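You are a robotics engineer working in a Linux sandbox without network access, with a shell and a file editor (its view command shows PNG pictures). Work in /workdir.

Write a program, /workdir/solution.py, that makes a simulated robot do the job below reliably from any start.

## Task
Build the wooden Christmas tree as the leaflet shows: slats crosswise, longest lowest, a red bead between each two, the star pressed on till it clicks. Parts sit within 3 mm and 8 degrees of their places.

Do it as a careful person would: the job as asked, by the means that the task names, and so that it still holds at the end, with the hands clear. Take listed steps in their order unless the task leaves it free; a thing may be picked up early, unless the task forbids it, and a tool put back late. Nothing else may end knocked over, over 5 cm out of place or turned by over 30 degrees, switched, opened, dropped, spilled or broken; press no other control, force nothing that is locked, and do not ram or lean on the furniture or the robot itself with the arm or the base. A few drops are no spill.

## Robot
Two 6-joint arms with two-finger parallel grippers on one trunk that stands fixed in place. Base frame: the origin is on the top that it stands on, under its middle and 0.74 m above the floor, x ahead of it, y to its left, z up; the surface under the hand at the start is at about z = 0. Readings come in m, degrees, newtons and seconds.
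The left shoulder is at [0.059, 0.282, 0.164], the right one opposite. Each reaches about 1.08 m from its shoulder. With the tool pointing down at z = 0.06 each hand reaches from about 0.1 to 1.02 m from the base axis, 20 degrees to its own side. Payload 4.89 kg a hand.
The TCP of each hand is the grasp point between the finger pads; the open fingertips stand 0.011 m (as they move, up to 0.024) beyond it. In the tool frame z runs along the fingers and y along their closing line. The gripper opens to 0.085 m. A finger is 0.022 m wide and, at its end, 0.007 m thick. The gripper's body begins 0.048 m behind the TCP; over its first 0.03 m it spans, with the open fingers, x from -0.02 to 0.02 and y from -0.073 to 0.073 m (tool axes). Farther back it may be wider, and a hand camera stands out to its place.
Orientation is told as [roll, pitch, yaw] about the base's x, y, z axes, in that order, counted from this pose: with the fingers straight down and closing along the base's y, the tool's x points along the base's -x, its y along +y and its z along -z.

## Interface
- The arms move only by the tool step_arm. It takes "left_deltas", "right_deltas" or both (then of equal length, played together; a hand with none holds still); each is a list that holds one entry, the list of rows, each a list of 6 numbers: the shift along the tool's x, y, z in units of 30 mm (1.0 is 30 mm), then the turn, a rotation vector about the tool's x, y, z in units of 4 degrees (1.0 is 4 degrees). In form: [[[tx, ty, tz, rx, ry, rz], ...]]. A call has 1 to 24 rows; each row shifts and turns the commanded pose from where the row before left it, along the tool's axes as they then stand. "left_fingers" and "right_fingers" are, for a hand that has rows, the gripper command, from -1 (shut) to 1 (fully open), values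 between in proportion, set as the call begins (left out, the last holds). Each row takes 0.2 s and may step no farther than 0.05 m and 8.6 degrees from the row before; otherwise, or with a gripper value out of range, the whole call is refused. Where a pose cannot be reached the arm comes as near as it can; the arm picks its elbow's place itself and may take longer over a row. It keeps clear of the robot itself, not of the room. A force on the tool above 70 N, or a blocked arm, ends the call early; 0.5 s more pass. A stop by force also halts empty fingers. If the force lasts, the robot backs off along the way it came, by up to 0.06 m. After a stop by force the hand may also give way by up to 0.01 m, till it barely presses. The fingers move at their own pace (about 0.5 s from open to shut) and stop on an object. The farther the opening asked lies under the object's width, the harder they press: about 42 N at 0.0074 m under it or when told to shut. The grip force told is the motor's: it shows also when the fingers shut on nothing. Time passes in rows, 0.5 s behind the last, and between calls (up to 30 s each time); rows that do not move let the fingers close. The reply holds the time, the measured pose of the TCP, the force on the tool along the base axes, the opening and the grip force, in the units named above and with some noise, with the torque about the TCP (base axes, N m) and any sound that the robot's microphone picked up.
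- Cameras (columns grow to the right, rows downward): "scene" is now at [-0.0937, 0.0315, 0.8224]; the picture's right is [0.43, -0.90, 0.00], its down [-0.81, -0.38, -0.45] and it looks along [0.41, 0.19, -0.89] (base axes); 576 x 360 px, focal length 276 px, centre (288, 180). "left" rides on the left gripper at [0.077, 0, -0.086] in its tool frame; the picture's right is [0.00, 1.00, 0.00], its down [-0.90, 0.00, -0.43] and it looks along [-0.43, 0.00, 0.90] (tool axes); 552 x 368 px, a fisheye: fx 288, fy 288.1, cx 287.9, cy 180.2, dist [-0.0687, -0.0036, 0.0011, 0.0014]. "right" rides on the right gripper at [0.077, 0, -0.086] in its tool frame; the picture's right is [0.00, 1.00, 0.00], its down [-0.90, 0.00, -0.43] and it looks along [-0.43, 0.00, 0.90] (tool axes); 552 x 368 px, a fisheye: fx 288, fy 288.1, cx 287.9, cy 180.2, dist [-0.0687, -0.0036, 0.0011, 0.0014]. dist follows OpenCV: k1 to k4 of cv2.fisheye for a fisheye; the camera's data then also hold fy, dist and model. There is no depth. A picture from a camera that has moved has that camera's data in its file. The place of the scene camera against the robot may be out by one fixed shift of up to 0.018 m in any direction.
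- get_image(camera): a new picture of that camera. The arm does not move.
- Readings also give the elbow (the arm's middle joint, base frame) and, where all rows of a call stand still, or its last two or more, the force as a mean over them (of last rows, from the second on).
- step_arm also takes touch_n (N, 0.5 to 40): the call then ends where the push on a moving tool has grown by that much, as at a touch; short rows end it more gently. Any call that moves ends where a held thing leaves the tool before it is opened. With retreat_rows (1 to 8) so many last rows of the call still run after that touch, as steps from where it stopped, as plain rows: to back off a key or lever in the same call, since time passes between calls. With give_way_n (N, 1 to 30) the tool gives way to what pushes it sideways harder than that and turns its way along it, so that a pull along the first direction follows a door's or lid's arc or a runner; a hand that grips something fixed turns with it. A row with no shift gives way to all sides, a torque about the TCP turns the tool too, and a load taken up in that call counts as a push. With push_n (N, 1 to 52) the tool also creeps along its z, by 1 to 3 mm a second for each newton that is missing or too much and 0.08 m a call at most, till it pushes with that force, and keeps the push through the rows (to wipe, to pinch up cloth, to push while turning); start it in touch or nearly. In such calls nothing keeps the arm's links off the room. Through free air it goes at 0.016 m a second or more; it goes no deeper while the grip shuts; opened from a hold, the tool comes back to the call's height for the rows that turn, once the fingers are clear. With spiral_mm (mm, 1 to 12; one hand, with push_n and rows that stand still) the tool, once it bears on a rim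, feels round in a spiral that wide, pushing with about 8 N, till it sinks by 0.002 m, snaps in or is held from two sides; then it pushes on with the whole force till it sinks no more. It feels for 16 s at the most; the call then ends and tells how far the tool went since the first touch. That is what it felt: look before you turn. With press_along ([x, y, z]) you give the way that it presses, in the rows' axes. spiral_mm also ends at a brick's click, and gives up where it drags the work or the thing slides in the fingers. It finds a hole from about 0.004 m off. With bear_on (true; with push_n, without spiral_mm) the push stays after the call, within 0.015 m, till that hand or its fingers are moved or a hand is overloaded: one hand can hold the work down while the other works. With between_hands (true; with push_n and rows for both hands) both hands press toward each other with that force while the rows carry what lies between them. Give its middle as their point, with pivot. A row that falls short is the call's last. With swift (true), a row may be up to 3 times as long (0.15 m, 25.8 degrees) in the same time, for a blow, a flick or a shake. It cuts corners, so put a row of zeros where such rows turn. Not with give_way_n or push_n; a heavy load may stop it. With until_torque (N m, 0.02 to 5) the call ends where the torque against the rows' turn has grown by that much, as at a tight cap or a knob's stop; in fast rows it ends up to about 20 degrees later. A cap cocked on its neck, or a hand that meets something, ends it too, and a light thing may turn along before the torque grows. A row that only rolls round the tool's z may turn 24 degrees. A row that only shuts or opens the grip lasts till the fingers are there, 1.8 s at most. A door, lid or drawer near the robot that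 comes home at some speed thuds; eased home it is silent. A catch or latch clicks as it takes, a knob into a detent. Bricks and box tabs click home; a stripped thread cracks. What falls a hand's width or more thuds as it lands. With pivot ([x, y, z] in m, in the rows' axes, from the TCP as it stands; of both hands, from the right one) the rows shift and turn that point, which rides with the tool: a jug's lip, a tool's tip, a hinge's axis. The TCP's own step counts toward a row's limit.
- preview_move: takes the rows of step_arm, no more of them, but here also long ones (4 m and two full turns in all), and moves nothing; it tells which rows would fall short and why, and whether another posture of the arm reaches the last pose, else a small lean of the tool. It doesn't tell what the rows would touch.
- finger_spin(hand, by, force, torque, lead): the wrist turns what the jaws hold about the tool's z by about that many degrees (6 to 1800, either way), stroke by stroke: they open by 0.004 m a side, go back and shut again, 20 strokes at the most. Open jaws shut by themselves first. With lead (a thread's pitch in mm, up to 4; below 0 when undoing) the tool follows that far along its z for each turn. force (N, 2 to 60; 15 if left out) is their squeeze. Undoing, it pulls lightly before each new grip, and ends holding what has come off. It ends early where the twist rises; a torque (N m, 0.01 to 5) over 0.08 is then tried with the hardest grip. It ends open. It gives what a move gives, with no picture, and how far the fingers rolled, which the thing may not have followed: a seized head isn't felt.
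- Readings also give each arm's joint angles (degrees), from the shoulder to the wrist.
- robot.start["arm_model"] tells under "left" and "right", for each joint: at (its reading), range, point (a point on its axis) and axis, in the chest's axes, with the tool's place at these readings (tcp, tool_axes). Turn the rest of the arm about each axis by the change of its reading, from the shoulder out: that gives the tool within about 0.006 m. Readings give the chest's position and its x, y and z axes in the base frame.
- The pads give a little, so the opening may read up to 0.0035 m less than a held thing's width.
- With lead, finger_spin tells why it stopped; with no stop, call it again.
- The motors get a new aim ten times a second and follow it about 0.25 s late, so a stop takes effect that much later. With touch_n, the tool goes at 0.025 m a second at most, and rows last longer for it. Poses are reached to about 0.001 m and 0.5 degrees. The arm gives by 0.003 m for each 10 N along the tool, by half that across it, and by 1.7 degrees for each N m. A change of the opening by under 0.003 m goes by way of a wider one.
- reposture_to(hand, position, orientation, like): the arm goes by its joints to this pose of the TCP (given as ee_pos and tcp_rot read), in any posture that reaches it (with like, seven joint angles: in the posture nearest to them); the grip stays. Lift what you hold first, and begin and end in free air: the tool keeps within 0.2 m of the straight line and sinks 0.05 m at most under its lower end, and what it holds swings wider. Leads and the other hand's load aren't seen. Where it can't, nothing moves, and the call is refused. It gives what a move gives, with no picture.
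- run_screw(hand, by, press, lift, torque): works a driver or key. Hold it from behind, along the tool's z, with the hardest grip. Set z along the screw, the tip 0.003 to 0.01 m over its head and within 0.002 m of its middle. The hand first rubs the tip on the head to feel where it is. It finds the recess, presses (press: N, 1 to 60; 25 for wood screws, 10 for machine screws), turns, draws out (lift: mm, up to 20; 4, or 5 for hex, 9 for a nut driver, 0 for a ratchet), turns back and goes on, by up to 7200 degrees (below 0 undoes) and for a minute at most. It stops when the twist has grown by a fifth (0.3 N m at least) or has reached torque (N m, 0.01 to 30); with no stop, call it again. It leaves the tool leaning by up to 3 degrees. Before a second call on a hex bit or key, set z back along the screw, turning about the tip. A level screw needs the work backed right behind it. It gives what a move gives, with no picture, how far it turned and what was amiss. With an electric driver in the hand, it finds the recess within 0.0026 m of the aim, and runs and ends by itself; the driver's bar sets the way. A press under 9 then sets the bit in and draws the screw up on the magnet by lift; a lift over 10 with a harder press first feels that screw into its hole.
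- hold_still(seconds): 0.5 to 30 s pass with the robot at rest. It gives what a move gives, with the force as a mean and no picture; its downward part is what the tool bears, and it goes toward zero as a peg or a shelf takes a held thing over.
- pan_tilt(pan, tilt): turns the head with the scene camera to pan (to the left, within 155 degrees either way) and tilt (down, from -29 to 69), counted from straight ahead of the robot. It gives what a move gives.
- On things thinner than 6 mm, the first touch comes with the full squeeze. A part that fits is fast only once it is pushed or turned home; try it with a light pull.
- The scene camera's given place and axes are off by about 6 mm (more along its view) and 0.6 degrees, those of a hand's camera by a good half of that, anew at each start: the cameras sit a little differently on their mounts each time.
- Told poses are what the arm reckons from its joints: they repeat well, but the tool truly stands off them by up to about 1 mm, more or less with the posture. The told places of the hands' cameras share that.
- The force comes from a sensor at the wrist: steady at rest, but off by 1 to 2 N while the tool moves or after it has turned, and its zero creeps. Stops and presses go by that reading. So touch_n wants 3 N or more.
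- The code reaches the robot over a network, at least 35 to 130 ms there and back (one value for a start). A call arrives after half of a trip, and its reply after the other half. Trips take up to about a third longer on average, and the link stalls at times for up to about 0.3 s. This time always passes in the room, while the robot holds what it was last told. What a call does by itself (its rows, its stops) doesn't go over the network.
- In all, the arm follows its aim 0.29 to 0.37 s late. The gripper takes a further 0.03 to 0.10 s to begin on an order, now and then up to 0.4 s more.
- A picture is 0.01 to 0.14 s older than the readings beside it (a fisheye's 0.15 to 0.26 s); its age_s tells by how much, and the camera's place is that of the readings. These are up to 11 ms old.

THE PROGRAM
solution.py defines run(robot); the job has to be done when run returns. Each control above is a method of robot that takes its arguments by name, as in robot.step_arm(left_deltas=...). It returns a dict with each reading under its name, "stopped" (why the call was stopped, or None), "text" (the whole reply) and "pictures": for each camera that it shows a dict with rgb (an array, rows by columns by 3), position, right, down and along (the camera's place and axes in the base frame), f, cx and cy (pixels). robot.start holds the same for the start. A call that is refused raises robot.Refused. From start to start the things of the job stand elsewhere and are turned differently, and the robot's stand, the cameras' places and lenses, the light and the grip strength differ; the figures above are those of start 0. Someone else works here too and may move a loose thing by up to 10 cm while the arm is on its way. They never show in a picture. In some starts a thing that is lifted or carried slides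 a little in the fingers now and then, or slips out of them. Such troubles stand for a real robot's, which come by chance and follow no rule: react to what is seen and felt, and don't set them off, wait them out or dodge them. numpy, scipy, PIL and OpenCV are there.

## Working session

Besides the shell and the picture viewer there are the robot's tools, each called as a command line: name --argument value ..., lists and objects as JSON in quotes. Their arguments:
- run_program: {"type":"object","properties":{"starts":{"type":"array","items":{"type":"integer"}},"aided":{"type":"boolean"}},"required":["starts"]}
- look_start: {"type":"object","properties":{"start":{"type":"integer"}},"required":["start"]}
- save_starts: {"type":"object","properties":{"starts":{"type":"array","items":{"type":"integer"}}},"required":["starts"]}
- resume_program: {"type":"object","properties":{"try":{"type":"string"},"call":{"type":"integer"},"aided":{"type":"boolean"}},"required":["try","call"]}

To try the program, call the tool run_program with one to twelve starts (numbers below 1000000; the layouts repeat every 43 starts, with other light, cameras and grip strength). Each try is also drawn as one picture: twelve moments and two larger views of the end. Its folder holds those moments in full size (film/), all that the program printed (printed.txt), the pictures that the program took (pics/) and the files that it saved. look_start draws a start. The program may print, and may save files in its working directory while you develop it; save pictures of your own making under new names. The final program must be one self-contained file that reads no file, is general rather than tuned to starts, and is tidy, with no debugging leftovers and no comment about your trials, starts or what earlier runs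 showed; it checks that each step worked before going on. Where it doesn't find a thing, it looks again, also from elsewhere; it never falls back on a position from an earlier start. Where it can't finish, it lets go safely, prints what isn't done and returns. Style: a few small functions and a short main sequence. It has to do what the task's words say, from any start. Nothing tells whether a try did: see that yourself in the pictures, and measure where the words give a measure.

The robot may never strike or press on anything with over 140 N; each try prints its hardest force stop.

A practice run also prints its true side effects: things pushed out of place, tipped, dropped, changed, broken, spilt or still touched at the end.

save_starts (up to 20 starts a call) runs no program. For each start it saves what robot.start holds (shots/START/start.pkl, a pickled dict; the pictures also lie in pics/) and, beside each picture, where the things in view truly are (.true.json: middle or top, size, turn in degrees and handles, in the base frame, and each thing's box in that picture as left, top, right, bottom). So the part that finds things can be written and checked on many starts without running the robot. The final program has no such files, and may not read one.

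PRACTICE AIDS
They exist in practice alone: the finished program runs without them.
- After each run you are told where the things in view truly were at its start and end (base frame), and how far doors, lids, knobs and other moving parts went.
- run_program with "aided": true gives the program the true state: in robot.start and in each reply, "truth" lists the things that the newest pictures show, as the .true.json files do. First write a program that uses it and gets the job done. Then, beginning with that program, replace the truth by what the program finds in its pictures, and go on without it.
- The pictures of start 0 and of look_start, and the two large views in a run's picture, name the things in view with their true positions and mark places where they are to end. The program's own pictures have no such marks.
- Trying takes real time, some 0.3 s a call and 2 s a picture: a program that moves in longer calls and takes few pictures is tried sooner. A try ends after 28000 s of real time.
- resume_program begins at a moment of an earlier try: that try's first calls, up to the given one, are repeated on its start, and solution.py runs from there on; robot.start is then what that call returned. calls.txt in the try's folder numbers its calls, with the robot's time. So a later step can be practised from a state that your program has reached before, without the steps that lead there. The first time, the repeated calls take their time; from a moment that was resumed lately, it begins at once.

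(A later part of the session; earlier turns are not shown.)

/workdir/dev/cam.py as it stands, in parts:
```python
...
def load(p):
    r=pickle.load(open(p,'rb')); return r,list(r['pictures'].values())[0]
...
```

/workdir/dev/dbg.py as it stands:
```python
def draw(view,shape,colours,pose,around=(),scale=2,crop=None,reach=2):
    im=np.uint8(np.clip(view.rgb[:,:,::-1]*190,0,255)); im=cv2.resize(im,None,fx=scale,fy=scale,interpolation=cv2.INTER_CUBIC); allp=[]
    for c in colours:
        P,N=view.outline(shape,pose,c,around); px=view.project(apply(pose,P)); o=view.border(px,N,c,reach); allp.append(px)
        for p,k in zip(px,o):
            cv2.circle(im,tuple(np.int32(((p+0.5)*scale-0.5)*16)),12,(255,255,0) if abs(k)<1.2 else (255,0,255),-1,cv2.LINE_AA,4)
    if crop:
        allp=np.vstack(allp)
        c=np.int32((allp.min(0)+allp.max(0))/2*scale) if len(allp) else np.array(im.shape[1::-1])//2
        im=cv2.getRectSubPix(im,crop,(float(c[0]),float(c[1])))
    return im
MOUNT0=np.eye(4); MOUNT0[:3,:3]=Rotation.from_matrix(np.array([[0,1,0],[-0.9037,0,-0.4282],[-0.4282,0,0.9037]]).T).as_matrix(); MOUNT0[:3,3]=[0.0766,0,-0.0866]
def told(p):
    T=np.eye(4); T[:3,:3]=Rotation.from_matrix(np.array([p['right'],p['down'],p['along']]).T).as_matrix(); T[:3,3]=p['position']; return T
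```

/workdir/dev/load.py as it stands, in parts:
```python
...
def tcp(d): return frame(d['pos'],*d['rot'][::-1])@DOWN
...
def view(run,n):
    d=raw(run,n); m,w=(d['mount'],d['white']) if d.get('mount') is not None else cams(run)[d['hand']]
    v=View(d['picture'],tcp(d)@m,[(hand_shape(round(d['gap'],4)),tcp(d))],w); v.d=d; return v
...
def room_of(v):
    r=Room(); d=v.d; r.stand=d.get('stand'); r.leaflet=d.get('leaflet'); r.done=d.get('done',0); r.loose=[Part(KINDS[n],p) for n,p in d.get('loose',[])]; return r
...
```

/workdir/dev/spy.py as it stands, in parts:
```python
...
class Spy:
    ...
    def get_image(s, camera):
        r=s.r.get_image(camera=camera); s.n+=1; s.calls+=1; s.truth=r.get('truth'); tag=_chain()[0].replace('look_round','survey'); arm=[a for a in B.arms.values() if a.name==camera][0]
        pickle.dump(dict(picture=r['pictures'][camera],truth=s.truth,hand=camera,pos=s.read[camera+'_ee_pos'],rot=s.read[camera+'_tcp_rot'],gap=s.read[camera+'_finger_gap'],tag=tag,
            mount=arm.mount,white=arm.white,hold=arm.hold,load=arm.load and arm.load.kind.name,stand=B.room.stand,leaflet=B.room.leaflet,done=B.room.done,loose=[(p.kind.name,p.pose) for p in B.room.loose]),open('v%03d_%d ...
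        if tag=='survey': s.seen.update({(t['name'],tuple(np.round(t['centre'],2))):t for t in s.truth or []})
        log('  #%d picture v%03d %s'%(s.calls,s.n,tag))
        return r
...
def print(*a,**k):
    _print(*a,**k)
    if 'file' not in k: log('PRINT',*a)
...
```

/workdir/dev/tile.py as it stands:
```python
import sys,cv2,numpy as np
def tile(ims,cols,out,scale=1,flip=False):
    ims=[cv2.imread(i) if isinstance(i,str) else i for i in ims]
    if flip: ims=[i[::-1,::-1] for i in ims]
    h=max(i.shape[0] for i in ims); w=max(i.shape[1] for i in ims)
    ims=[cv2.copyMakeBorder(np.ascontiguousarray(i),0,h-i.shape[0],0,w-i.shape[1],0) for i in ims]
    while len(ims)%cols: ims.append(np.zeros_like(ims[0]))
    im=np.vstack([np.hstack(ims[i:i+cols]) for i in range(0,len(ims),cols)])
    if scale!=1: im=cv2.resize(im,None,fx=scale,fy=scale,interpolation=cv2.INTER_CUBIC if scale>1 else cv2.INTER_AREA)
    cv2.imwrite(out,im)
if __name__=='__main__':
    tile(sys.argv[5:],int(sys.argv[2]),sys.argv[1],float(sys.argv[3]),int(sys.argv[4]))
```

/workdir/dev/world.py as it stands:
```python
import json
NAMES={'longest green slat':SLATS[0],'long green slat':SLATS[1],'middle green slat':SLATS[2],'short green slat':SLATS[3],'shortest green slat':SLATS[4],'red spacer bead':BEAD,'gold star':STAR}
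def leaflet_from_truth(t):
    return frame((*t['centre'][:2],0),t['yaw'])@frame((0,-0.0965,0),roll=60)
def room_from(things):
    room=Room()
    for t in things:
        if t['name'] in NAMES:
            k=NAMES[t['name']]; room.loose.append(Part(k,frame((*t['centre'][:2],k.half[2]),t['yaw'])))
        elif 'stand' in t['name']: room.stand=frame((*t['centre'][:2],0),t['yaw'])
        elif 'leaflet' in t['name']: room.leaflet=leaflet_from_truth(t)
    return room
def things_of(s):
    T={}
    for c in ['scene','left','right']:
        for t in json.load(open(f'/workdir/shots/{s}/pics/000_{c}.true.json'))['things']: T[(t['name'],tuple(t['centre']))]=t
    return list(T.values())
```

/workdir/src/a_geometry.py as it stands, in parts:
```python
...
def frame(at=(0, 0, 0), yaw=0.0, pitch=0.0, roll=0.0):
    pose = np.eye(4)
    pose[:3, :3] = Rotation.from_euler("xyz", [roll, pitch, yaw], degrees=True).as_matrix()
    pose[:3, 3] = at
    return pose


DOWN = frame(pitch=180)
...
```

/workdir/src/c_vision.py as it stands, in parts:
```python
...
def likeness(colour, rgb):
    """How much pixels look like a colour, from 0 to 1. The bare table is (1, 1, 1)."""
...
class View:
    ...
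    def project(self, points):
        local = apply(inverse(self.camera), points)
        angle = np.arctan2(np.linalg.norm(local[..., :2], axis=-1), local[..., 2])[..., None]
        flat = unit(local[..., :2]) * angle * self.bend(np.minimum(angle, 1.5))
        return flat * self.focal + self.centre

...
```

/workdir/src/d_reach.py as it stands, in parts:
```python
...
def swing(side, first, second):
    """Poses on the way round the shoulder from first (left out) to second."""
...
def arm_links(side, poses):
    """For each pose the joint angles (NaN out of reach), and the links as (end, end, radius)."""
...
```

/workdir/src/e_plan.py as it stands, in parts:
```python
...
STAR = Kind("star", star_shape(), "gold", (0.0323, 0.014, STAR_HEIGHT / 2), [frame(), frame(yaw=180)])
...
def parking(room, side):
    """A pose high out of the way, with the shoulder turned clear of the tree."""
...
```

```bash
cd /workdir && grep -vE "survey|travel n=.* g85" runs/013_start13/log.txt | cut -c1-220 | head -90
```

```text
  #1 2s r _step_arm n=5  p[474.   -1.1 399.9] r[0 0 0] F[-0.2  0.5 -0.5] g85.1  
  #2 3s l _step_arm n=3  p[519.7 480.6 399.9] r[0 0 0] F[-0.2  0.3 -0.6] g85.1  
  #3 8s l _step_arm n=20  p[488.2 467.2 772.7] r[  0 -60  24] F[-0.1 -2.2  0.3] g85.1  
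  #4 12s r _step_arm n=18  p[ 380.8 -249.9  400.1] r[ 0 10  0] F[-0.1  0.8  0. ] g85.1  
     FIT calibrate [ 0.8 -0.3 -3.8 -0.  -0.  -0.2] q0.91 
  #6 15s r _step_arm n=9  p[ 319.8 -100.   400.1] r[ 0 10  0] F[-0.4 -0.1 -0.3] g85.1  
  #8 18s r _step_arm n=10  p[359.7  60.4 400.6] r[ 0 10 15] F[ 0.   0.7 -0.5] g85.1  
  #10 24s r _step_arm n=24  p[ 488.2 -186.5  599. ] r[  0 -34   6] F[-0.6  0.6 -1.1] g85.1  
  #11 28s r _step_arm n=14  p[ 470.4 -286.3  772.7] r[  0 -60   0] F[-0.7  0.  -0.7] g85.1  
  #12 33s l _step_arm n=24  p[448.4 263.4 447.3] r[  0 -10  25] F[0.3 1.1 2.2] g85.1  
  #13 35s l _step_arm n=5  p[420.6 200.2 400.3] r[ 0  0 25] F[1.6 1.2 1.6] g85.1  
     FIT calibrate [ 0.1  0.7  1.2 -0.   0.   0. ] q0.77 
  #15 38s l _step_arm n=8  p[329.6 259.9 399.2] r[ 0 10 15] F[2.1 1.  1.2] g85.1  
  #17 40s l _step_arm n=9  p[360.3 420.  399.8] r[ 0 10  0] F[0.7 0.6 0.6] g85.1  
SURVEY 7s stand [279.7 271.2] 31 leaflet [534.7 464. ] bead [195. 115.  10.] 0; shortest slat [ 453. -185.    6.] 63; bead [354.  90.  10.] 0; middle slat [372. 546.   6.] 80; bead [257.  58.  10.] 0; bead [339.  -0.  10
STEP 0 longest slat left  open 47 polar [  4.2 385.3  73.2  88.3 -30.    0. ] grip [-22.    0.   21.1]
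  #19 52s l _step_arm n=24 fingers=0.11 p[476.4 383.8 169.4] r[  0 -22  74] F[3.5 0.4 5.6] g47.4  
  #20 54s l _step_arm n=6 fingers=0.11 p[451.1 380.3 122.8] r[  0 -30  92] F[4.1 0.4 6.7] g47.4  
  #21 picture v007 sight_part
     FIT lying longest slat [ 0.8  1.4  0.   0.   0.  -0.1] q0.97 ERR [ 0.4  1.  -0.5] yaw 0.4 tilt 0.0/0
  #22 60s l _step_arm n=23 touch_n=6 p[446.4 435.2  27.8] r[  0 -30  92] F[-0.2  0.1  0.2] g47.4  
  #23 picture v008 sight_part
     FIT lying longest slat [-0.6  0.1  0.   0.   0.   0. ] q0.90 ERR [ 0.3  0.4 -0.5] yaw 0.4 tilt 0.0/0
  #24 61s l _step_arm n=3 fingers=-1 p[446.4 435.2  27.7] r[  0 -30  92] F[-0.3  0.   0.8] g35.9  
  #25 64s l _step_arm n=8  p[448.8 379.9 122.4] r[  0 -30  92] F[-0.2  0.3 -0.7] g35.9  
  #26 66s l _step_arm n=11  p[334.  278.7 277.8] r[  0 -30 121] F[0.6 0.8 1.4] g35.9  
  #27 picture v009 sight_load
     FIT held [ 0.8  0.1 -0.3  0.  -0.3  0. ] q0.90 ERR [-0.9  1.1  0.4] yaw 0.1 tilt 0.2/0
  #28 68s l _step_arm n=5  p[301.1 254.6 320.2] r[  0 -30 121] F[1.  0.9 1.1] g35.9  
DROP longest slat [301. 255. 320.]
  #29 70s l _step_arm n=2 fingers=0.13 p[301.2 254.6 320.4] r[  0 -30 121] F[0.8 1.  1.7] g48.5  {'heard': 'thud'}
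  #30 71s l _step_arm n=2  p[301.2 254.6 320.4] r[  0 -30 121] F[1.  1.2 1.8] g48.5  
  #31 72s l _step_arm n=3 fingers=0.11 p[301.2 254.6 320.3] r[  0 -30 121] F[0.6 1.2 1.8] g47.4  
PRINT Setback: the longest slat slipped out of the fingers.
  #32 78s l _step_arm n=24  p[461.  354.4 667.1] r[  0 -53  27] F[-3.8 -2.7 -5.2] g47.4  
  #33 80s l _step_arm n=7  p[469.2 285.2 772.9] r[  0 -60   0] F[-4.9 -2.5 -7.7] g47.4  
  #34 85s r _step_arm n=20  p[ 379.9 -249.6  400.1] r[ 0 10  0] F[0.1 0.4 0.2] g85.1  
  #36 88s r _step_arm n=9  p[320.1 -99.7 400.5] r[ 0 10  0] F[0.6 0.3 0. ] g85.1  
  #38 91s r _step_arm n=10  p[359.6  60.9 399.4] r[ 0 10 15] F[-0.2  0.4 -0.3] g85.1  
  #40 97s r _step_arm n=24  p[ 487.6 -180.8  592.5] r[  0 -33   6] F[-1.1  0.  -1.3] g85.1  
  #41 101s r _step_arm n=15  p[ 469.5 -286.   772.1] r[  0 -60   0] F[-0.6  0.  -1.5] g85.1  
  #42 106s l _step_arm n=23  p[420.3 199.8 400.4] r[ 0  0 25] F[-2.5  1.  -4.8] g47.4  
  #43 108s l _step_arm n=3 fingers=1 p[420.4 199.9 400.3] r[ 0  0 25] F[-2.9  1.3 -4.7] g85.1  
  #45 110s l _step_arm n=8  p[330.  260.7 399.9] r[ 0 10 15] F[-2.5  1.2 -5.9] g85.1  
  #47 113s l _step_arm n=9  p[360.7 419.8 399.3] r[ 0 10  0] F[-3.4  0.6 -6.8] g85.1  
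SURVEY 6s stand [278.9 271.6] 31 leaflet [530.7 461.7] bead [197. 115.  10.] 0; bead [353.  90.  10.] 0; bead [257.  58.  10.] 0; shortest slat [ 453. -185.    6.] 64; bead [341.   0.  10.] 0; star [422. -38.  40.] 92; m
STEP 0 longest slat right RELAY [ 280. -350.] open 60 polar [ 52.8 690.9  33.4  -7.8 -45.   -0. ] grip [-103.1   10.7   19.8]
  #49 124s l _step_arm n=23  p[470.2 284.9 773.4] r[  0 -60   0] F[-4.9 -3.1 -8.5] g85.1  
  #50 130s r _step_arm n=24 fingers=0.41 p[538.9 -15.2 406.3] r[  0 -52  24] F[-0.5 -1.  -1.6] g59.9  
  #51 135s r _step_arm n=20 fingers=0.41 p[435.6 277.4 104.3] r[  0 -45  45] F[ 0.  -0.4 -1.7] g59.9  
  #52 picture v016 sight_part
     FIT lying longest slat [-2.8  4.1  0.   0.   0.   0.2] q0.76 ERR [-2.8 -1.9 -0.5] yaw -0.2 tilt 0.0/0
  #53 140s r _step_arm n=22 touch_n=6 p[488.7 330.5  26.5] r[  0 -45  45] F[-0.2 -0.1  0.4] g59.9  
  #54 picture v017 sight_part
     FIT lying longest slat [ 1.2 -1.3  0.   0.   0.  -0.1] q0.81 ERR [-1.4 -0.9 -0.5] yaw -0.3 tilt 0.0/0
  #55 142s r _step_arm n=3 fingers=-1 p[488.3 330.2  31.8] r[  0 -46  46] F[-1.4 -3.   9.2] g28.5  
  #56 143s r _step_arm n=8  p[480.1 321.8  36. ] r[  0 -45  45] F[0.9 0.7 0. ] g0.0  3 (right hand): the held thing left the tool; the commanded pose is now the measured one 
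  #57 145s r _step_arm n=3 fingers=0.41 p[480.2 322.2  36.2] r[  0 -45  45] F[0.6 0.1 0.1] g60.3  
PRINT Setback: the longest slat slipped out of the fingers.
  #58 150s r _step_arm n=24  p[532.3  45.8 327.7] r[  0 -23  28] F[0.5 0.7 0.3] g60.3  
  #59 156s r _step_arm n=23  p[ 380.6 -248.8  401. ] r[ 0 10  0] F[-0.1  1.3  1.7] g60.3  
  #60 157s r _step_arm n=3 fingers=1 p[ 380.7 -248.8  400.9] r[ 0 10  0] F[0.  1.  2.3] g85.1  
  #62 160s r _step_arm n=9  p[320.5 -99.8 400.5] r[ 0 10  0] F[0.1 0.9 2.6] g85.1  
  #64 163s r _step_arm n=10  p[360.1  59.9 400.1] r[ 0 10 15] F[1.1 1.2 1.3] g85.1  
  #66 169s r _step_arm n=24  p[ 487.6 -186.7  599.4] r[  0 -34   6] F[0.  1.4 0.4] g85.1  
  #67 173s r _step_arm n=14  p[ 469.6 -285.7  773.4] r[  0 -60   0] F[-0.3  0.5  0.9] g85.1  
  #68 178s l _step_arm n=23  p[421.  199.1 400.3] r[ 0  0 25] F[-3.2  0.7 -4.7] g85.1  
  #70 181s l _step_arm n=8  p[330.2 259.2 400.6] r[ 0 10 15] F[-2.9  1.1 -6. ] g85.1  
  #72 183s l _step_arm n=9  p[360.5 420.1 400.3] r[ 0 10  0] F[-3.5  1.  -6.3] g85.1  
SURVEY 7s stand [277.1 271.6] 54 leaflet [538.3 466. ] bead [257.  59.  10.] 0; bead [195. 115.  10.] 0; shortest slat [ 453. -184.    6.] 63; bead [353.  90.  10.] 0; bead [340.   0.  10.] 0; longest slat [519. 446.   6
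STEP 0 longest slat right RELAY [ 280. -350.] open 60 polar [ 53.3 703.2  33.4  -8.3 -45.   -0. ] grip [-103.4   10.6   19.8]
  #74 195s l _step_arm n=23  p[469.  285.  773.6] r[  0 -60   0] F[-5.1 -2.5 -8.1] g85.1  
  #75 201s r _step_arm n=24 fingers=0.41 p[544.2  -9.8 406.9] r[  0 -52  25] F[-0.8  0.6  0.4] g60.3  
  #76 205s r _step_arm n=20 fingers=0.41 p[437.9 290.1 104.7] r[  0 -45  45] F[0.  0.1 0.3] g60.3  
  #77 picture v024 sight_part
     FIT lying longest slat [-2.7  3.4  0.   0.   0.   0.2] q0.81 ERR [-2.  -2.3 -0.5] yaw -0.1 tilt 0.0/0
  #78 211s r _step_arm n=22 touch_n=6 p[490.7 343.   26.2] r[  0 -45  45] F[-0.3  0.4 -0.5] g60.3  
  #79 picture v025 sight_part
     FIT lying longest slat [ 1.6 -1.   0.   0.   0.  -0.1] q0.87 ERR [-0.8 -0.9 -0.5] yaw -0.2 tilt 0.0/0
  #80 212s r _step_arm n=3 fingers=-1 p[490.5 342.8  33.2] r[  1 -46  45] F[-1.7 -3.  10.8] g25.2  
  #81 214s r _step_arm n=8  p[484.3 337.1  34.7] r[  0 -45  45] F[-0.7  0.2  0.4] g0.0  3 (right hand): the held thing left the tool; the commanded pose is now the measured one 
  #82 215s r _step_arm n=3 fingers=0.41 p[484.2 337.1  34.4] r[  0 -45  45] F[-0.1  0.4  0.1] g59.9  
PRINT Setback: the longest slat slipped out of the fingers.
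  #83 221s r _step_arm n=24  p[536.9  59.8 326.4] r[  0 -24  28] F[-0.1  0.3 -0.6] g59.9  
  #84 226s r _step_arm n=24  p[ 380.7 -249.8  400.2] r[ 0 10  0] F[0.  1.5 1.2] g59.9  
  #85 228s r _step_arm n=3 fingers=1 p[ 380.7 -249.8  400.2] r[ 0 10  0] F[-0.4  1.6  1.2] g85.1  
  #87 231s r _step_arm n=9  p[320.3 -99.5 400. ] r[ 0 10  0] F[0.  0.7 1.6] g85.1  
  #89 234s r _step_arm n=10  p[360.2  60.6 400.2] r[ 0 10 15] F[0.  0.5 0.9] g85.1  
  #91 240s r _step_arm n=24  p[ 486.3 -181.6  593.2] r[  0 -33   6] F[-0.9  1.1  0.4] g85.1  
  #92 244s r _step_arm n=15  p[ 469.5 -285.8  773.1] r[  0 -60   0] F[-1.3  0.9  0.7] g85.1  
```

```bash
cd /workdir && grep -l "hardest press" runs/01[23]_*/log.txt runs/009_*/log.txt; for f in runs/013_start19 runs/013_start10 runs/012_start15; do echo == $f; n=$(grep -n -E "hardest press|stopped on its way" $f/log.txt | head -1 | cut -d: -f1); sed -n "$((n-9)),$((n+5))p" $f/log.txt | cut -c1-330; done
```

```text
runs/013_start19/log.txt
== runs/013_start19
  #365 899s l _step_arm n=6  p[384.8  95.1 276.8] r[  0 -20 -93] F[ 0.6  0.  -1. ] g47.2  
STEP 7 bead right  open 44 polar [  22.4  402.9  -15.5 -154.8   60.     0. ] grip [  0.   11.  -17.4]
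  #366 905s l _step_arm n=24  p[472.8 244.3 713.7] r[  0 -55 -10] F[ 2.6  2.1 -4.2] g47.2  
  #367 906s l _step_arm n=3  p[469.7 286.5 772.7] r[  0 -60   0] F[ 3.2  2.4 -4.9] g47.2  
  #368 912s r _step_arm n=24 fingers=0.035 p[ 331.1 -242.3  436.8] r[  0  -3 -63] F[-2.4  7.4  0.6] g44.6  
  #369 917s r _step_arm n=24 fingers=0.035 p[521.5  12.8 320.9] r[   0   60 -132] F[-6.7  7.2  3.3] g44.9  
  #370 919s r _step_arm n=7 fingers=0.035 p[522.6  13.2 137.9] r[   0   60 -132] F[-7.   7.6  3.4] g44.6  
  #371 picture v103 sight_part
     FIT lying bead [-1.7  0.   0.8  0.  -4.8 -0. ] q0.79 ERR [-0.7 -1.6  1.5] yaw 0.0 tilt 90.0/90
  #372 926s r _step_arm n=23 touch_n=6 p[524.2  11.9  47.9] r[   0   60 -137] F[-0.4  0.4 -0.9] g44.9  23 (right hand): the arm was blocked (forearm on something outside); the commanded pose is now the measured one {'the right forearm leant on something, up to 69 N': '', 'hardest press of base, trunk or arm so far': '67 N', 'sto
  #373 928s r _step_arm n=8  p[523.2  10.6 158. ] r[   0   60 -138] F[ 0.1  0.  -1. ] g44.9  {'hardest press of base, trunk or arm so far': '67 N', 'stops so far': 1}
PRINT Setback: something was in the way to the bead.
  #374 933s r _step_arm n=24  p[ 333.4 -111.5  352.1] r[  0  29 -52] F[ 2.9 -1.  -2.1] g44.9  {'hardest press of base, trunk or arm so far': '67 N', 'stops so far': 1}
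  #375 937s r _step_arm n=13  p[ 380.  -250.5  400.2] r[ 0 10  0] F[ 5.6 -3.8 -3.1] g44.9  {'hardest press of base, trunk or arm so far': '67 N', 'stops so far': 1}
  #376 938s r _step_arm n=3 fingers=1 p[ 379.9 -250.4  400.1] r[ 0 10  0] F[ 5.9 -3.7 -3. ] g85.1  {'hardest press of base, trunk or arm so far': '67 N', 'stops so far': 1}
== runs/013_start10
  #120 344s r _step_arm n=1 touch_n=10 p[305.7 119.1 111.4] r[  0 -40  50] F[-1.1 -0.3 -0.1] g30.7  
  #121 346s r _step_arm n=11 touch_n=4 p[305.5 119.7 106.4] r[  0 -40  50] F[0.6 1.1 0.6] g30.7  9 (right hand): TOUCH now lies on the row's line, as far along as the tool got 
     LOWERED True [-0.1  0.6 -0.1]
  #122 348s r _step_arm n=3 fingers=0.035 p[305.5 119.6 106.4] r[  0 -40  50] F[0.5 0.6 0. ] g43.9  
  #123 picture v036 mount
     FIT sits [-0.2 -0.5  0.2  0.  -0.1 -0. ] q0.86 ERR [ 0.3  0.6 -0.2] yaw 0.0 tilt 0.1/180
  #124 351s r _step_arm n=12  p[306.  119.8 276.3] r[  0 -40  50] F[ 0.7  0.4 -0.1] g43.9  
STEP 2 long slat left  open 47 polar [-36.7 245.1  30.1 113.1 -46.    0. ] grip [-46.    0.   19.5]
  #125 357s r _step_arm n=24  p[ 476.9 -196.2  658.6] r[  0 -55  12] F[ 0.9  0.  -1. ] g43.9  
PRINT Setback: the right arm was stopped on its way.
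  #126 361s r _step_arm n=16  p[ 379.4 -250.1  400.2] r[ 0 10  0] F[ 1.8 -1.3  1. ] g43.9  
  #127 362s r _step_arm n=3 fingers=1 p[ 379.4 -250.1  400.2] r[ 0 10  0] F[ 1.4 -1.   1.5] g84.8  
  #128 picture v037 survey
  #129 365s r _step_arm n=9  p[ 319.5 -100.7  399.6] r[ 0 10  0] F[ 1.6 -1.2  1.4] g84.8  
  #130 picture v038 survey
== runs/012_start15
  #93 231s l _step_arm n=3 fingers=-1 p[262.4 340.6  27.6] r[  0  15 -74] F[ 0.3  0.5 -0.2] g36.0  
  #94 234s l _step_arm n=8  p[270.7 312.8 133.6] r[  0  15 -74] F[ 0.3  0.1 -1.3] g36.0  
  #95 238s l _step_arm n=15  p[296.3 235.5 319.7] r[  0  15 -48] F[-0.8 -0.3 -0.4] g36.0  
DROP long slat [296. 236. 320.]
  #96 239s l _step_arm n=2 fingers=0.13 p[296.3 235.5 319.6] r[  0  16 -48] F[-0.6 -0.2  0.2] g47.9  {'heard': 'thud'}
  #97 240s l _step_arm n=2  p[296.3 235.5 319.6] r[  0  16 -48] F[-0.8 -0.2  0.2] g47.9  
  #98 241s l _step_arm n=3 fingers=0.11 p[296.3 235.5 319.6] r[  0  16 -48] F[-0.8  0.   0.3] g47.9  
PRINT Setback: the long slat slipped out of the fingers.
  #99 247s l _step_arm n=24  p[462.3 272.1 726.5] r[  0 -54  -3] F[-1.8  1.7  0.5] g47.9  
PRINT Setback: the left arm was stopped on its way.
  #100 248s l _step_arm n=2  p[469.2 285.  773.6] r[  0 -60   0] F[-2.1  1.6  0.7] g47.9  
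  #101 253s r _step_arm n=20  p[ 381.1 -249.3  399.2] r[ 0 10  0] F[ 1.7 -0.3  4.7] g84.8  
  #102 picture v027 survey
  #103 256s r _step_arm n=9  p[321.4 -99.9 400.4] r[ 0 10  0] F[ 1.3 -0.1  3.6] g84.8  
  #104 picture v028 survey
```

```bash
cd /workdir && sed -n '125,127p' runs/013_start10/calls.txt | cut -c1-400; sed -n '372,374p' runs/013_start19/calls.txt | cut -c1-400; cat > dev/s8.py <<'E'
from load import *
pose=frame((0.5242,0.0119,0.0479),-137,60,0)@DOWN
j,L=arm_links(-1,pose[None]); print(j)
for a,b,r in L: print(a,b,r)
v=view('013_start19',103); room=room_of(v); print(room.stand[:3,3], [(p.kind.name,p.pose[:3,3]) for p in room.loose])
pose=frame((0.4769,-0.1962,0.6586),12,-55,0)@DOWN
print(arm_links(-1,pose[None])[0])
way=swing(-1,frame((0.306,0.1198,0.2763),50,-40,0)@DOWN,parking(room,-1)); print(len(way),way[23][:3,3],arm_links(-1,np.array(way))[0][18:26])
E
python dev/s8.py; ls runs/013_start19/film
```

```text
125 356.8 s step_arm
126 360.7 s step_arm
127 362.5 s step_arm
372 925.5 s step_arm
373 927.8 s step_arm
374 933.3 s step_arm
[[ 24.5   43.69 127.92 230.28  74.05 170.5 ]]
[[ 0.06 -0.42  0.06]] [[ 0.06 -0.42  0.18]] 0.06
[[ 0.04 -0.39  0.16]] [[-0.01 -0.28  0.16]] 0.06
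[[ 0.   -0.29  0.16]] [[ 0.27 -0.17  0.47]] 0.05
[[ 0.32 -0.27  0.47]] [[ 0.27 -0.16  0.47]] 0.055
[[ 0.32 -0.29  0.47]] [[ 0.38 -0.27  0.08]] 0.04
[[ 0.38 -0.29  0.08]] [[ 0.33 -0.16  0.08]] 0.04
[[ 0.32 -0.15  0.07]] [[ 0.38 -0.13  0.18]] 0.04
[[ 0.36 -0.14  0.18]] [[ 0.45 -0.06  0.11]] 0.04
[0.38 0.09 0.  ] [('bead', array([0.53, 0.03, 0.02])), ('star', array([ 0.22, -0.23,  0.04])), ('shortest slat', array([ 0.45, -0.31,  0.01]))]
[[ 11.6  -22.24  88.46 121.21  89.68  -0.23]]
31 [ 0.47 -0.2   0.66] [[ 20.65 -21.56  98.54 129.23  91.02   0.79]
 [ 18.93 -21.96  96.78 127.71  90.95   0.72]
 [ 17.21 -22.28  94.94 126.2   90.87   0.64]
 [ 15.49 -22.53  93.03 124.69  90.79   0.57]
 [ 13.77 -22.7   91.05 123.19  90.71   0.5 ]
 [ 12.05 -22.79  88.99 121.69  90.62   0.43]
 [ 10.32 -22.81  86.86 120.18  90.54   0.36]
 [  8.6  -22.75  84.64 118.67  90.45   0.3 ]]
00_0s.png
01_69s.png
02_129s.png
03_212s.png
04_338s.png
05_562s.png
06_778s.png
07_1037s.png
08_1285s.png
09_1643s.png
10_2037s.png
11_2465s.png
```

```bash
cd /workdir && cat > solution.py <<'E'
def run(robot):
    print(robot.start["text"][:1800])
    robot.get_image(camera="scene")
    robot.pan_tilt(pan=-35, tilt=60)
    robot.get_image(camera="scene")
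E
```

```text
(no output)
```

resume_program --try "013_start19" --call 372

```text
start 19: the program ran to its end; ended at 927 s after 3 calls; force stops 0; side effects: none; picture: runs/014_start19/film.png
truly, at the start (base frame, m): log tree stand middle [0.389, 0.077, 0.114], turned -94.0 degrees; longest green slat middle [0.45, 0.333, 0.007], turned -88.0 degrees; red spacer bead middle [0.18, 0.055, 0.011], turned -37.0 degrees; long green slat middle [0.278, 0.384, 0.007], turned -82.0 degrees; red spacer bead middle [0.248, 0.002, 0.011], turned -115.0 degrees; middle green slat middle [0.377, 0.316, 0.007], turned 85.0 degrees; red spacer bead middle [0.361, -0.056, 0.011], turned -82.0 degrees; short green slat middle [0.466, -0.158, 0.007], turned -90.0 degrees; red spacer bead middle [0.407, -0.155, 0.011], turned 64.0 degrees; shortest green slat middle [0.449, -0.313, 0.007], turned 167.0 degrees; gold star middle [0.218, -0.236, 0.04], turned -87.0 degrees; slat tree leaflet middle [0.596, 0.309, 0.133], turned -89.0 degrees
truly, at the end (base frame, m): log tree stand middle [0.385, 0.084, 0.114], turned -93.0 degrees; longest green slat middle [0.385, 0.084, 0.073], turned 0.0 degrees; long green slat middle [0.385, 0.084, 0.106], turned -91.0 degrees; red spacer bead middle [0.385, 0.084, 0.123], turned -116.0 degrees; middle green slat middle [0.385, 0.084, 0.14], turned -3.0 degrees; red spacer bead middle [0.537, 0.026, 0.015], turned -47.0 degrees; short green slat middle [0.385, 0.085, 0.174], turned -93.0 degrees; red spacer bead middle [0.385, 0.084, 0.157], turned 92.0 degrees; shortest green slat middle [0.449, -0.313, 0.007], turned 167.0 degrees; gold star middle [0.218, -0.236, 0.04], turned -87.0 degrees; slat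 tree leaflet middle [0.596, 0.309, 0.133], turned -89.0 degrees
time: 925.5
left_ee_pos: [0.4692, 0.2867, 0.773]
left_tcp_rot: [-0.2, -59.9, 0.3]
left_ft_force: [3.4, 2.6, -4.5]
left_moment: [-0.19, -0.34, -0.54]
left_finger_gap: 0.0472
left_finger_force: 0.0
left_joint angles: [-0.1, -21.3, 0.0, 72.1, 110.7, 89.9, 0.1]
left_elbow: [-0.094, 0.4131, 0.5599]
right_ee_pos: [0.5242, 0.0118, 0.048]
right_tcp_rot: [-0.2, 60.5, -137.4]
right_ft_force: [-0.4, 0.4, -0.9]
right_moment: [0.02, -0.1, -0.1]
right_finger_gap: 0.0449
right_finger_force: 0.1
right_joint angles: [24.6, 44.1, 0.0, 127.9, 231.2, 74.3, 170.9]
right_elbow: [0.3261, -0.291, 0.4689]
right joints allow a turn about the tool's z of: [0.0, -340.0]
the right forearm leant on something, up to 69 N
chest position: [-0.0001, 0.0002, 0.164]
chest axes: [[1.0, 0.0, 0.0], [0.0, 1.0, 0.0], [0.0, 0.0, 1.0]]
head pan, tilt: [2.5, 60.6]
hardest press of base, trunk or arm so far: 67 N
stops so far: 1
stopped in row 23 (right hand): the arm was blocked (forearm on something outside); the commanded pose is now the measured one
```

```bash
cd /workdir && ls runs/014_start19/pics runs/014_start19/film; python - <<'E'
import cv2
im=cv2.imread('/workdir/runs/014_start19/film.png'); print(im.shape)
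E
```

```text
runs/014_start19/film:
00_0s.png
01_56s.png
02_82s.png
03_129s.png
04_165s.png
05_237s.png
06_299s.png
07_452s.png
08_562s.png
09_778s.png
10_917s.png
11_927s.png

runs/014_start19/pics:
423_scene.json
423_scene.png
425_scene.json
425_scene.png
(1000, 1280, 3)
```

View /workdir/runs/014_start19/film.png

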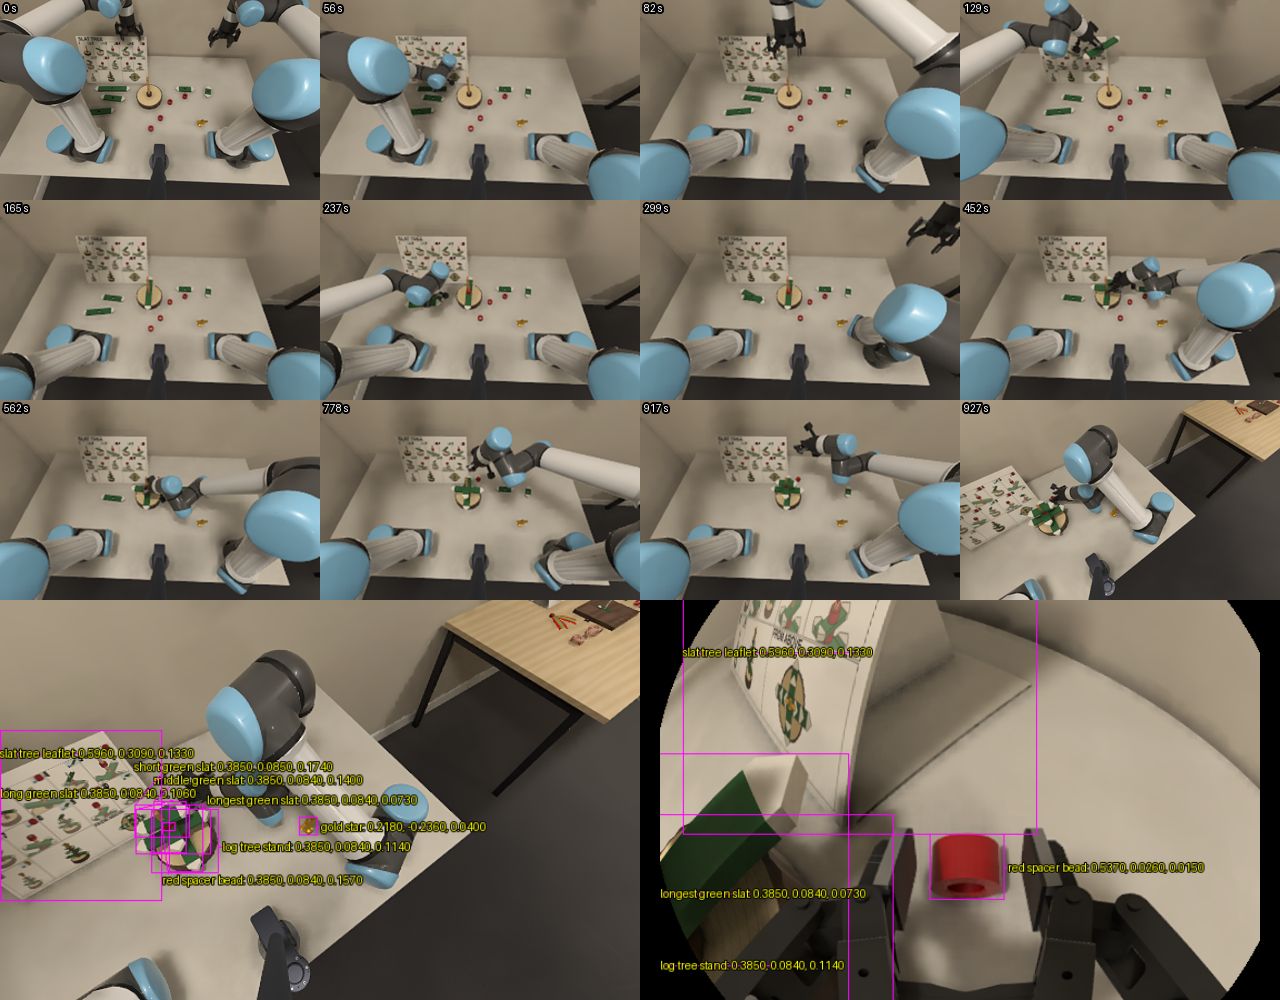

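```bash
cd /workdir && cat > dev/s8.py <<'E'
from load import *
np.set_printoptions(precision=4)
for pose in (frame((0.5242,0.0119,0.0479),-137.4,60.5,-0.2)@DOWN, frame((0.5226,0.0132,0.0479),-132,60,0)@DOWN,frame((0.5226,0.0132,0.028),-132,60,0)@DOWN):
    j,L=arm_links(-1,pose[None]); print(j)
    for a,b,r in L[4:7]: print(a,b,r)
E
python dev/s8.py; python - <<'E'
import pickle
d=pickle.load(open('/workdir/shots/0/start.pkl','rb'))
for j in d['arm_model']['right']['joints'] if 'joints' in d['arm_model']['right'] else d['arm_model']['right']: print(j)
E
```

```text
[[ 24.5389  44.0797 127.8816 231.1717  74.1479 170.8684]]
[[ 0.326  -0.2908  0.4693]] [[ 0.3759 -0.2681  0.0812]] 0.04
[[ 0.3842 -0.2863  0.0812]] [[ 0.3261 -0.1589  0.0812]] 0.04
[[ 0.3185 -0.1547  0.0726]] [[ 0.3744 -0.1292  0.1757]] 0.04
[[ 22.3538  43.4639 128.1199 228.9465  67.9864 166.5012]]
[[ 0.3277 -0.3023  0.4725]] [[ 0.3808 -0.2805  0.0847]] 0.04
[[ 0.3884 -0.299   0.0847]] [[ 0.3351 -0.1695  0.0847]] 0.04
[[ 0.3275 -0.1651  0.0763]] [[ 0.3874 -0.1405  0.1773]] 0.04
[[ 22.3538  46.8305 127.3475 231.5406  67.9864 166.5012]]
[[ 0.344  -0.2956  0.4548]] [[ 0.3808 -0.2805  0.0648]] 0.04
[[ 0.3884 -0.299   0.0648]] [[ 0.3351 -0.1695  0.0648]] 0.04
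[[ 0.3275 -0.1651  0.0564]] [[ 0.3874 -0.1405  0.1574]] 0.04
at
range
point
axis
slides
tcp
tool_axes
```

View /workdir/runs/014_start19/pics/425_scene.png

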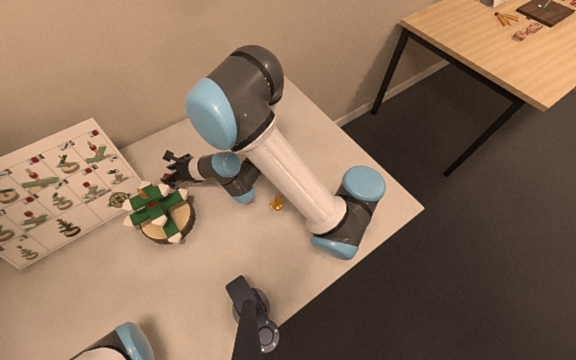

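```bash
cd /workdir && for s in 7 17; do echo "=== $s"; grep -B14 -A6 -E "does not sit" runs/013_start$s/log.txt | cut -c1-200 ; done; grep -h "FIT lying" runs/013_*/log.txt | awk '{print $3,$4}' >/dev/null; grep -hE "FIT (lying|held) star" runs/013_*/log.txt runs/012_*/log.txt runs/009_*/log.txt| sed -E 's/.*FIT (lying|held) star.*(q[0-9.]+).*tilt (.*)/\1 \2 \3/' | sort | awk '{printf "%s; ",$0}'
```

```text
=== 7
     FIT lying star [0.5 0.1 0.  0.  0.  0.7] q0.79 ERR [0.6 0.3 0. ] yaw 0.1 tilt 0.0/0
  #452 1171s l _step_arm n=23 touch_n=6 p[343.7  77.5  45.3] r[  0  30 -93] F[-0.4 -0.7 -0.2] g34.0  
  #453 picture v122 sight_part
     FIT lying star [ 0.4 -0.3  0.   0.   0.   0.7] q0.49 ERR [0.9 0.7 0. ] yaw 0.8 tilt 0.0/0
     FIT lying star [-0.2  0.   0.   0.   0.  -2.1] q0.49 ERR [1.  0.8 0. ] yaw 0.9 tilt 0.0/0
     FIT lying star [ 1.  -0.  -0.5  0.   4.  -0.4] q0.07 ERR [  6.1  -5.7 -29. ] yaw -71.0 tilt 84.0/0
  #454 1174s l _step_arm n=3 fingers=-1 p[343.8  77.4  45.3] r[  0  30 -93] F[ 0.1 -0.9 -0.4] g12.1  
  #455 1176s l _step_arm n=8  p[340.7  22.3 140.5] r[  0  30 -93] F[-0.3 -0.2 -0.7] g12.1  
  #456 1180s l _step_arm n=15  p[209.  154.9 295.9] r[  0  30 -88] F[-0.1  0.1 -0.5] g12.1  
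  #457 picture v123 sight_load
     FIT held [-0.9 -0.  -0.3  0.  -0.2 -0. ] q0.84 ERR [ 0.1 -1.1 -1.4] yaw -0.1 tilt 0.3/0
  #458 1183s l _step_arm n=9  p[309.7 158.1 295.7] r[  0  30 -88] F[-0.5 -0.3 -0.4] g12.1  
  #459 picture v124 sight_load
     FIT held [ 0.7  0.   0.3 -0.   0.2  0. ] q0.04 ERR [ 0.7 -0.1 -0.4] yaw -0.0 tilt 0.2/0
PRINT Setback: the star does not sit in the fingers as it should.
  #460 1186s l _step_arm n=11  p[489.9 -54.4 145.5] r[  0  30 -90] F[-0.4 -0.2 -0.8] g12.1  
  #461 picture v125 sight_load
     FIT held [ 0.1  0.   0.5 -0.  -0.3  0. ] q0.94 ERR [-0.1 -0.3 -0.4] yaw -0.1 tilt 0.1/0
  #462 1192s l _step_arm n=22 touch_n=6 p[489.8   1.9  52.7] r[  0  30 -90] F[ 0.1 -0.5 -0.1] g12.1  
  #463 1195s l _step_arm n=13 touch_n=4 p[490.1   1.1  45.2] r[  0  30 -90] F[-0.7 -0.2  0.2] g12.1  11 (left hand): TOUCH now lies on the row's line, as far along as the tool got 
  #464 1196s l _step_arm n=3 fingers=-0.2 p[490.1   1.1  45.2] r[  0  30 -90] F[-0.7 -0.1  0.1] g34.3  
=== 17
STEP 9 star right  open 34 polar [ 25.9 408.3 115.8   6.8 -15.   -0. ] grip [-0.  0.  6.]
  #401 1000s l _step_arm n=23  p[470.5 284.4 772.9] r[  0 -60  -1] F[-0.1 -1.9 -0.5] g84.8  
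  #402 1006s r _step_arm n=24 fingers=-0.2 p[ 416.7 -121.7  233.3] r[  0 -22  28] F[ 0.5 -1.2  0.5] g34.0  
  #403 1007s r _step_arm n=4 fingers=-0.2 p[ 397.3 -102.9  151.8] r[  0 -15  32] F[ 0.8 -1.1  0.3] g34.0  
  #404 picture v115 sight_part
     FIT lying star [1.  0.1 0.  0.  0.  0.2] q0.92 ERR [0.3 0.2 0. ] yaw -0.2 tilt 0.0/0
  #405 1012s r _step_arm n=23 touch_n=6 p[423.6 -85.4  45.9] r[  0 -15  33] F[ 0.   0.6 -0.1] g34.0  
  #406 picture v116 sight_part
     FIT lying star [1.7 0.1 0.  0.  0.  0.2] q0.85 ERR [1.7 1.3 0. ] yaw -0.0 tilt 0.0/0
  #407 1014s r _step_arm n=3 fingers=-1 p[423.5 -85.4  45.9] r[  0 -15  33] F[-0.7  0.9 -0.4] g12.0  
  #408 1016s r _step_arm n=8  p[ 399.7 -100.9  153.2] r[  0 -15  33] F[-0.3  1.  -1.3] g12.0  
  #409 1020s r _step_arm n=15  p[398.2  25.8 295.4] r[  0 -15   3] F[ 0.6 -0.4 -2.3] g12.0  
  #410 picture v117 sight_load
     FIT held [ 3.1 -0.  -0.6 -0.  -2.9 -0. ] q0.29 ERR [10.4  1.  11.8] yaw 0.1 tilt 3.1/27
PRINT Setback: the star does not sit in the fingers as it should.
  #411 1025s r _step_arm n=18  p[ 391.2 -209.8  157. ] r[  0 -15   0] F[ 0.9 -0.6 -2. ] g12.0  
  #412 picture v118 sight_load
     FIT held [ 2.8 -0.  -0.5 -0.  -2.5 -0. ] q0.28 ERR [10.   0.2 12.5] yaw -0.0 tilt 2.2/27
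  #413 1030s r _step_arm n=22 touch_n=6 p[ 419.5 -209.1   60.4] r[  0 -15   0] F[-0.3  0.8  1.5] g12.0  22 (right hand): TOUCH now lies on the row's line, as far along as the tool got 
  #414 1031s r _step_arm n=3 fingers=-0.2 p[ 419.4 -209.1   60.4] r[  0 -15   0] F[-1.1  0.   0.6] g34.5  
  #415 1034s r _step_arm n=7  p[ 391.  -210.6  156.5] r[  0 -15   0] F[-0.8  0.4 -0.7] g34.5  
lying q0.07 84.0/0; lying q0.09 84.0/72; lying q0.09 84.0/72; lying q0.09 84.0/72; lying q0.10 0.0/72; lying q0.10 0.0/72; lying q0.10 0.0/72; lying q0.10 0.0/97; lying q0.11 0.0/72; lying q0.12 0.0/72; lying q0.12 0.0/72; lying q0.12 84.0/72; lying q0.13 84.0/72; lying q0.14 0.0/97; lying q0.14 84.0/72; lying q0.43 84.0/97; lying q0.44 84.0/97; lying q0.44 84.0/97; lying q0.45 70.8/72; lying q0.45 70.9/72; lying q0.45 84.0/97; lying q0.46 70.5/72; lying q0.47 84.0/97; lying q0.47 84.0/97; lying q0.48 84.0/97; lying q0.49 0.0/0; lying q0.49 0.0/0; lying q0.49 70.6/72; lying q0.49 71.3/72; lying q0.49 84.0/97; lying q0.51 71.1/72; lying q0.53 84.0/97; lying q0.53 84.0/97; lying q0.55 84.0/97; lying q0.59 84.0/97; lying q0.61 84.0/97; lying q0.62 84.0/97; lying q0.63 0.0/0; lying q0.63 84.0/97; lying q0.64 84.0/97; lying q0.72 0.0/0; lying q0.73 71.1/72; lying q0.75 0.0/0; lying q0.75 0.0/0; lying q0.75 0.0/0; lying q0.76 71.3/72; lying q0.78 0.0/0; lying q0.78 0.0/0; lying q0.79 0.0/0; lying q0.79 0.0/0; lying q0.80 0.0/0; lying q0.80 70.5/72; lying q0.80 70.6/72; lying q0.81 0.0/0; lying q0.82 0.0/0; lying q0.82 0.0/0; lying q0.82 0.0/0; lying q0.82 0.0/0; lying q0.82 0.0/0; lying q0.82 0.0/0; lying q0.82 0.0/0; lying q0.83 0.0/0; lying q0.83 0.0/0; lying q0.83 0.0/0; lying q0.83 70.8/72; lying q0.83 70.9/72; lying q0.84 0.0/0; lying q0.84 0.0/0; lying q0.84 0.0/0; lying q0.85 0.0/0; lying q0.85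 0.0/0; lying q0.85 0.0/0; lying q0.85 0.0/0; lying q0.85 0.0/0; lying q0.85 0.0/0; lying q0.86 0.0/0; lying q0.86 0.0/0; lying q0.86 0.0/0; lying q0.87 0.0/0; lying q0.87 0.0/0; lying q0.87 0.0/0; lying q0.87 0.0/0; lying q0.87 0.0/0; lying q0.88 0.0/0; lying q0.88 0.0/0; lying q0.88 0.0/0; lying q0.89 0.0/0; lying q0.90 0.0/0; lying q0.90 0.0/0; lying q0.90 0.0/0; lying q0.91 0.0/0; lying q0.91 0.0/0; lying q0.91 0.0/0; lying q0.92 0.0/0; lying q0.92 0.0/0; lying q0.92 0.0/0; lying q0.92 0.0/0; lying q0.92 0.0/0; lying q0.95 0.0/0; 
```

```bash
cd /workdir && cat > dev/s9.py <<'E'
from load import *
ims=[]
for run,n in [('013_start7',124),('013_start7',122),('013_start10',162),('013_start17',117)]:
    v=view(run,n); d=v.d
    pose=tcp(d)@d['hold'] if d['load'] else [p for k,p in d['loose'] if k=='star'][0]
    ims.append(draw(v,STAR.shape,['gold'],pose,scale=2,crop=(400,400)))
    l=np.uint8(255*likeness('gold',v.rgb)); c=v.project(pose[:3,3]); l=cv2.getRectSubPix(l,(200,200),tuple(map(float,c))); ims.append(cv2.resize(cv2.cvtColor(l,cv2.COLOR_GRAY2BGR),None,fx=2,fy=2))
tile(ims,4,'/tmp/a.png')
E
python dev/s9.py
```

```text
(no output)
```

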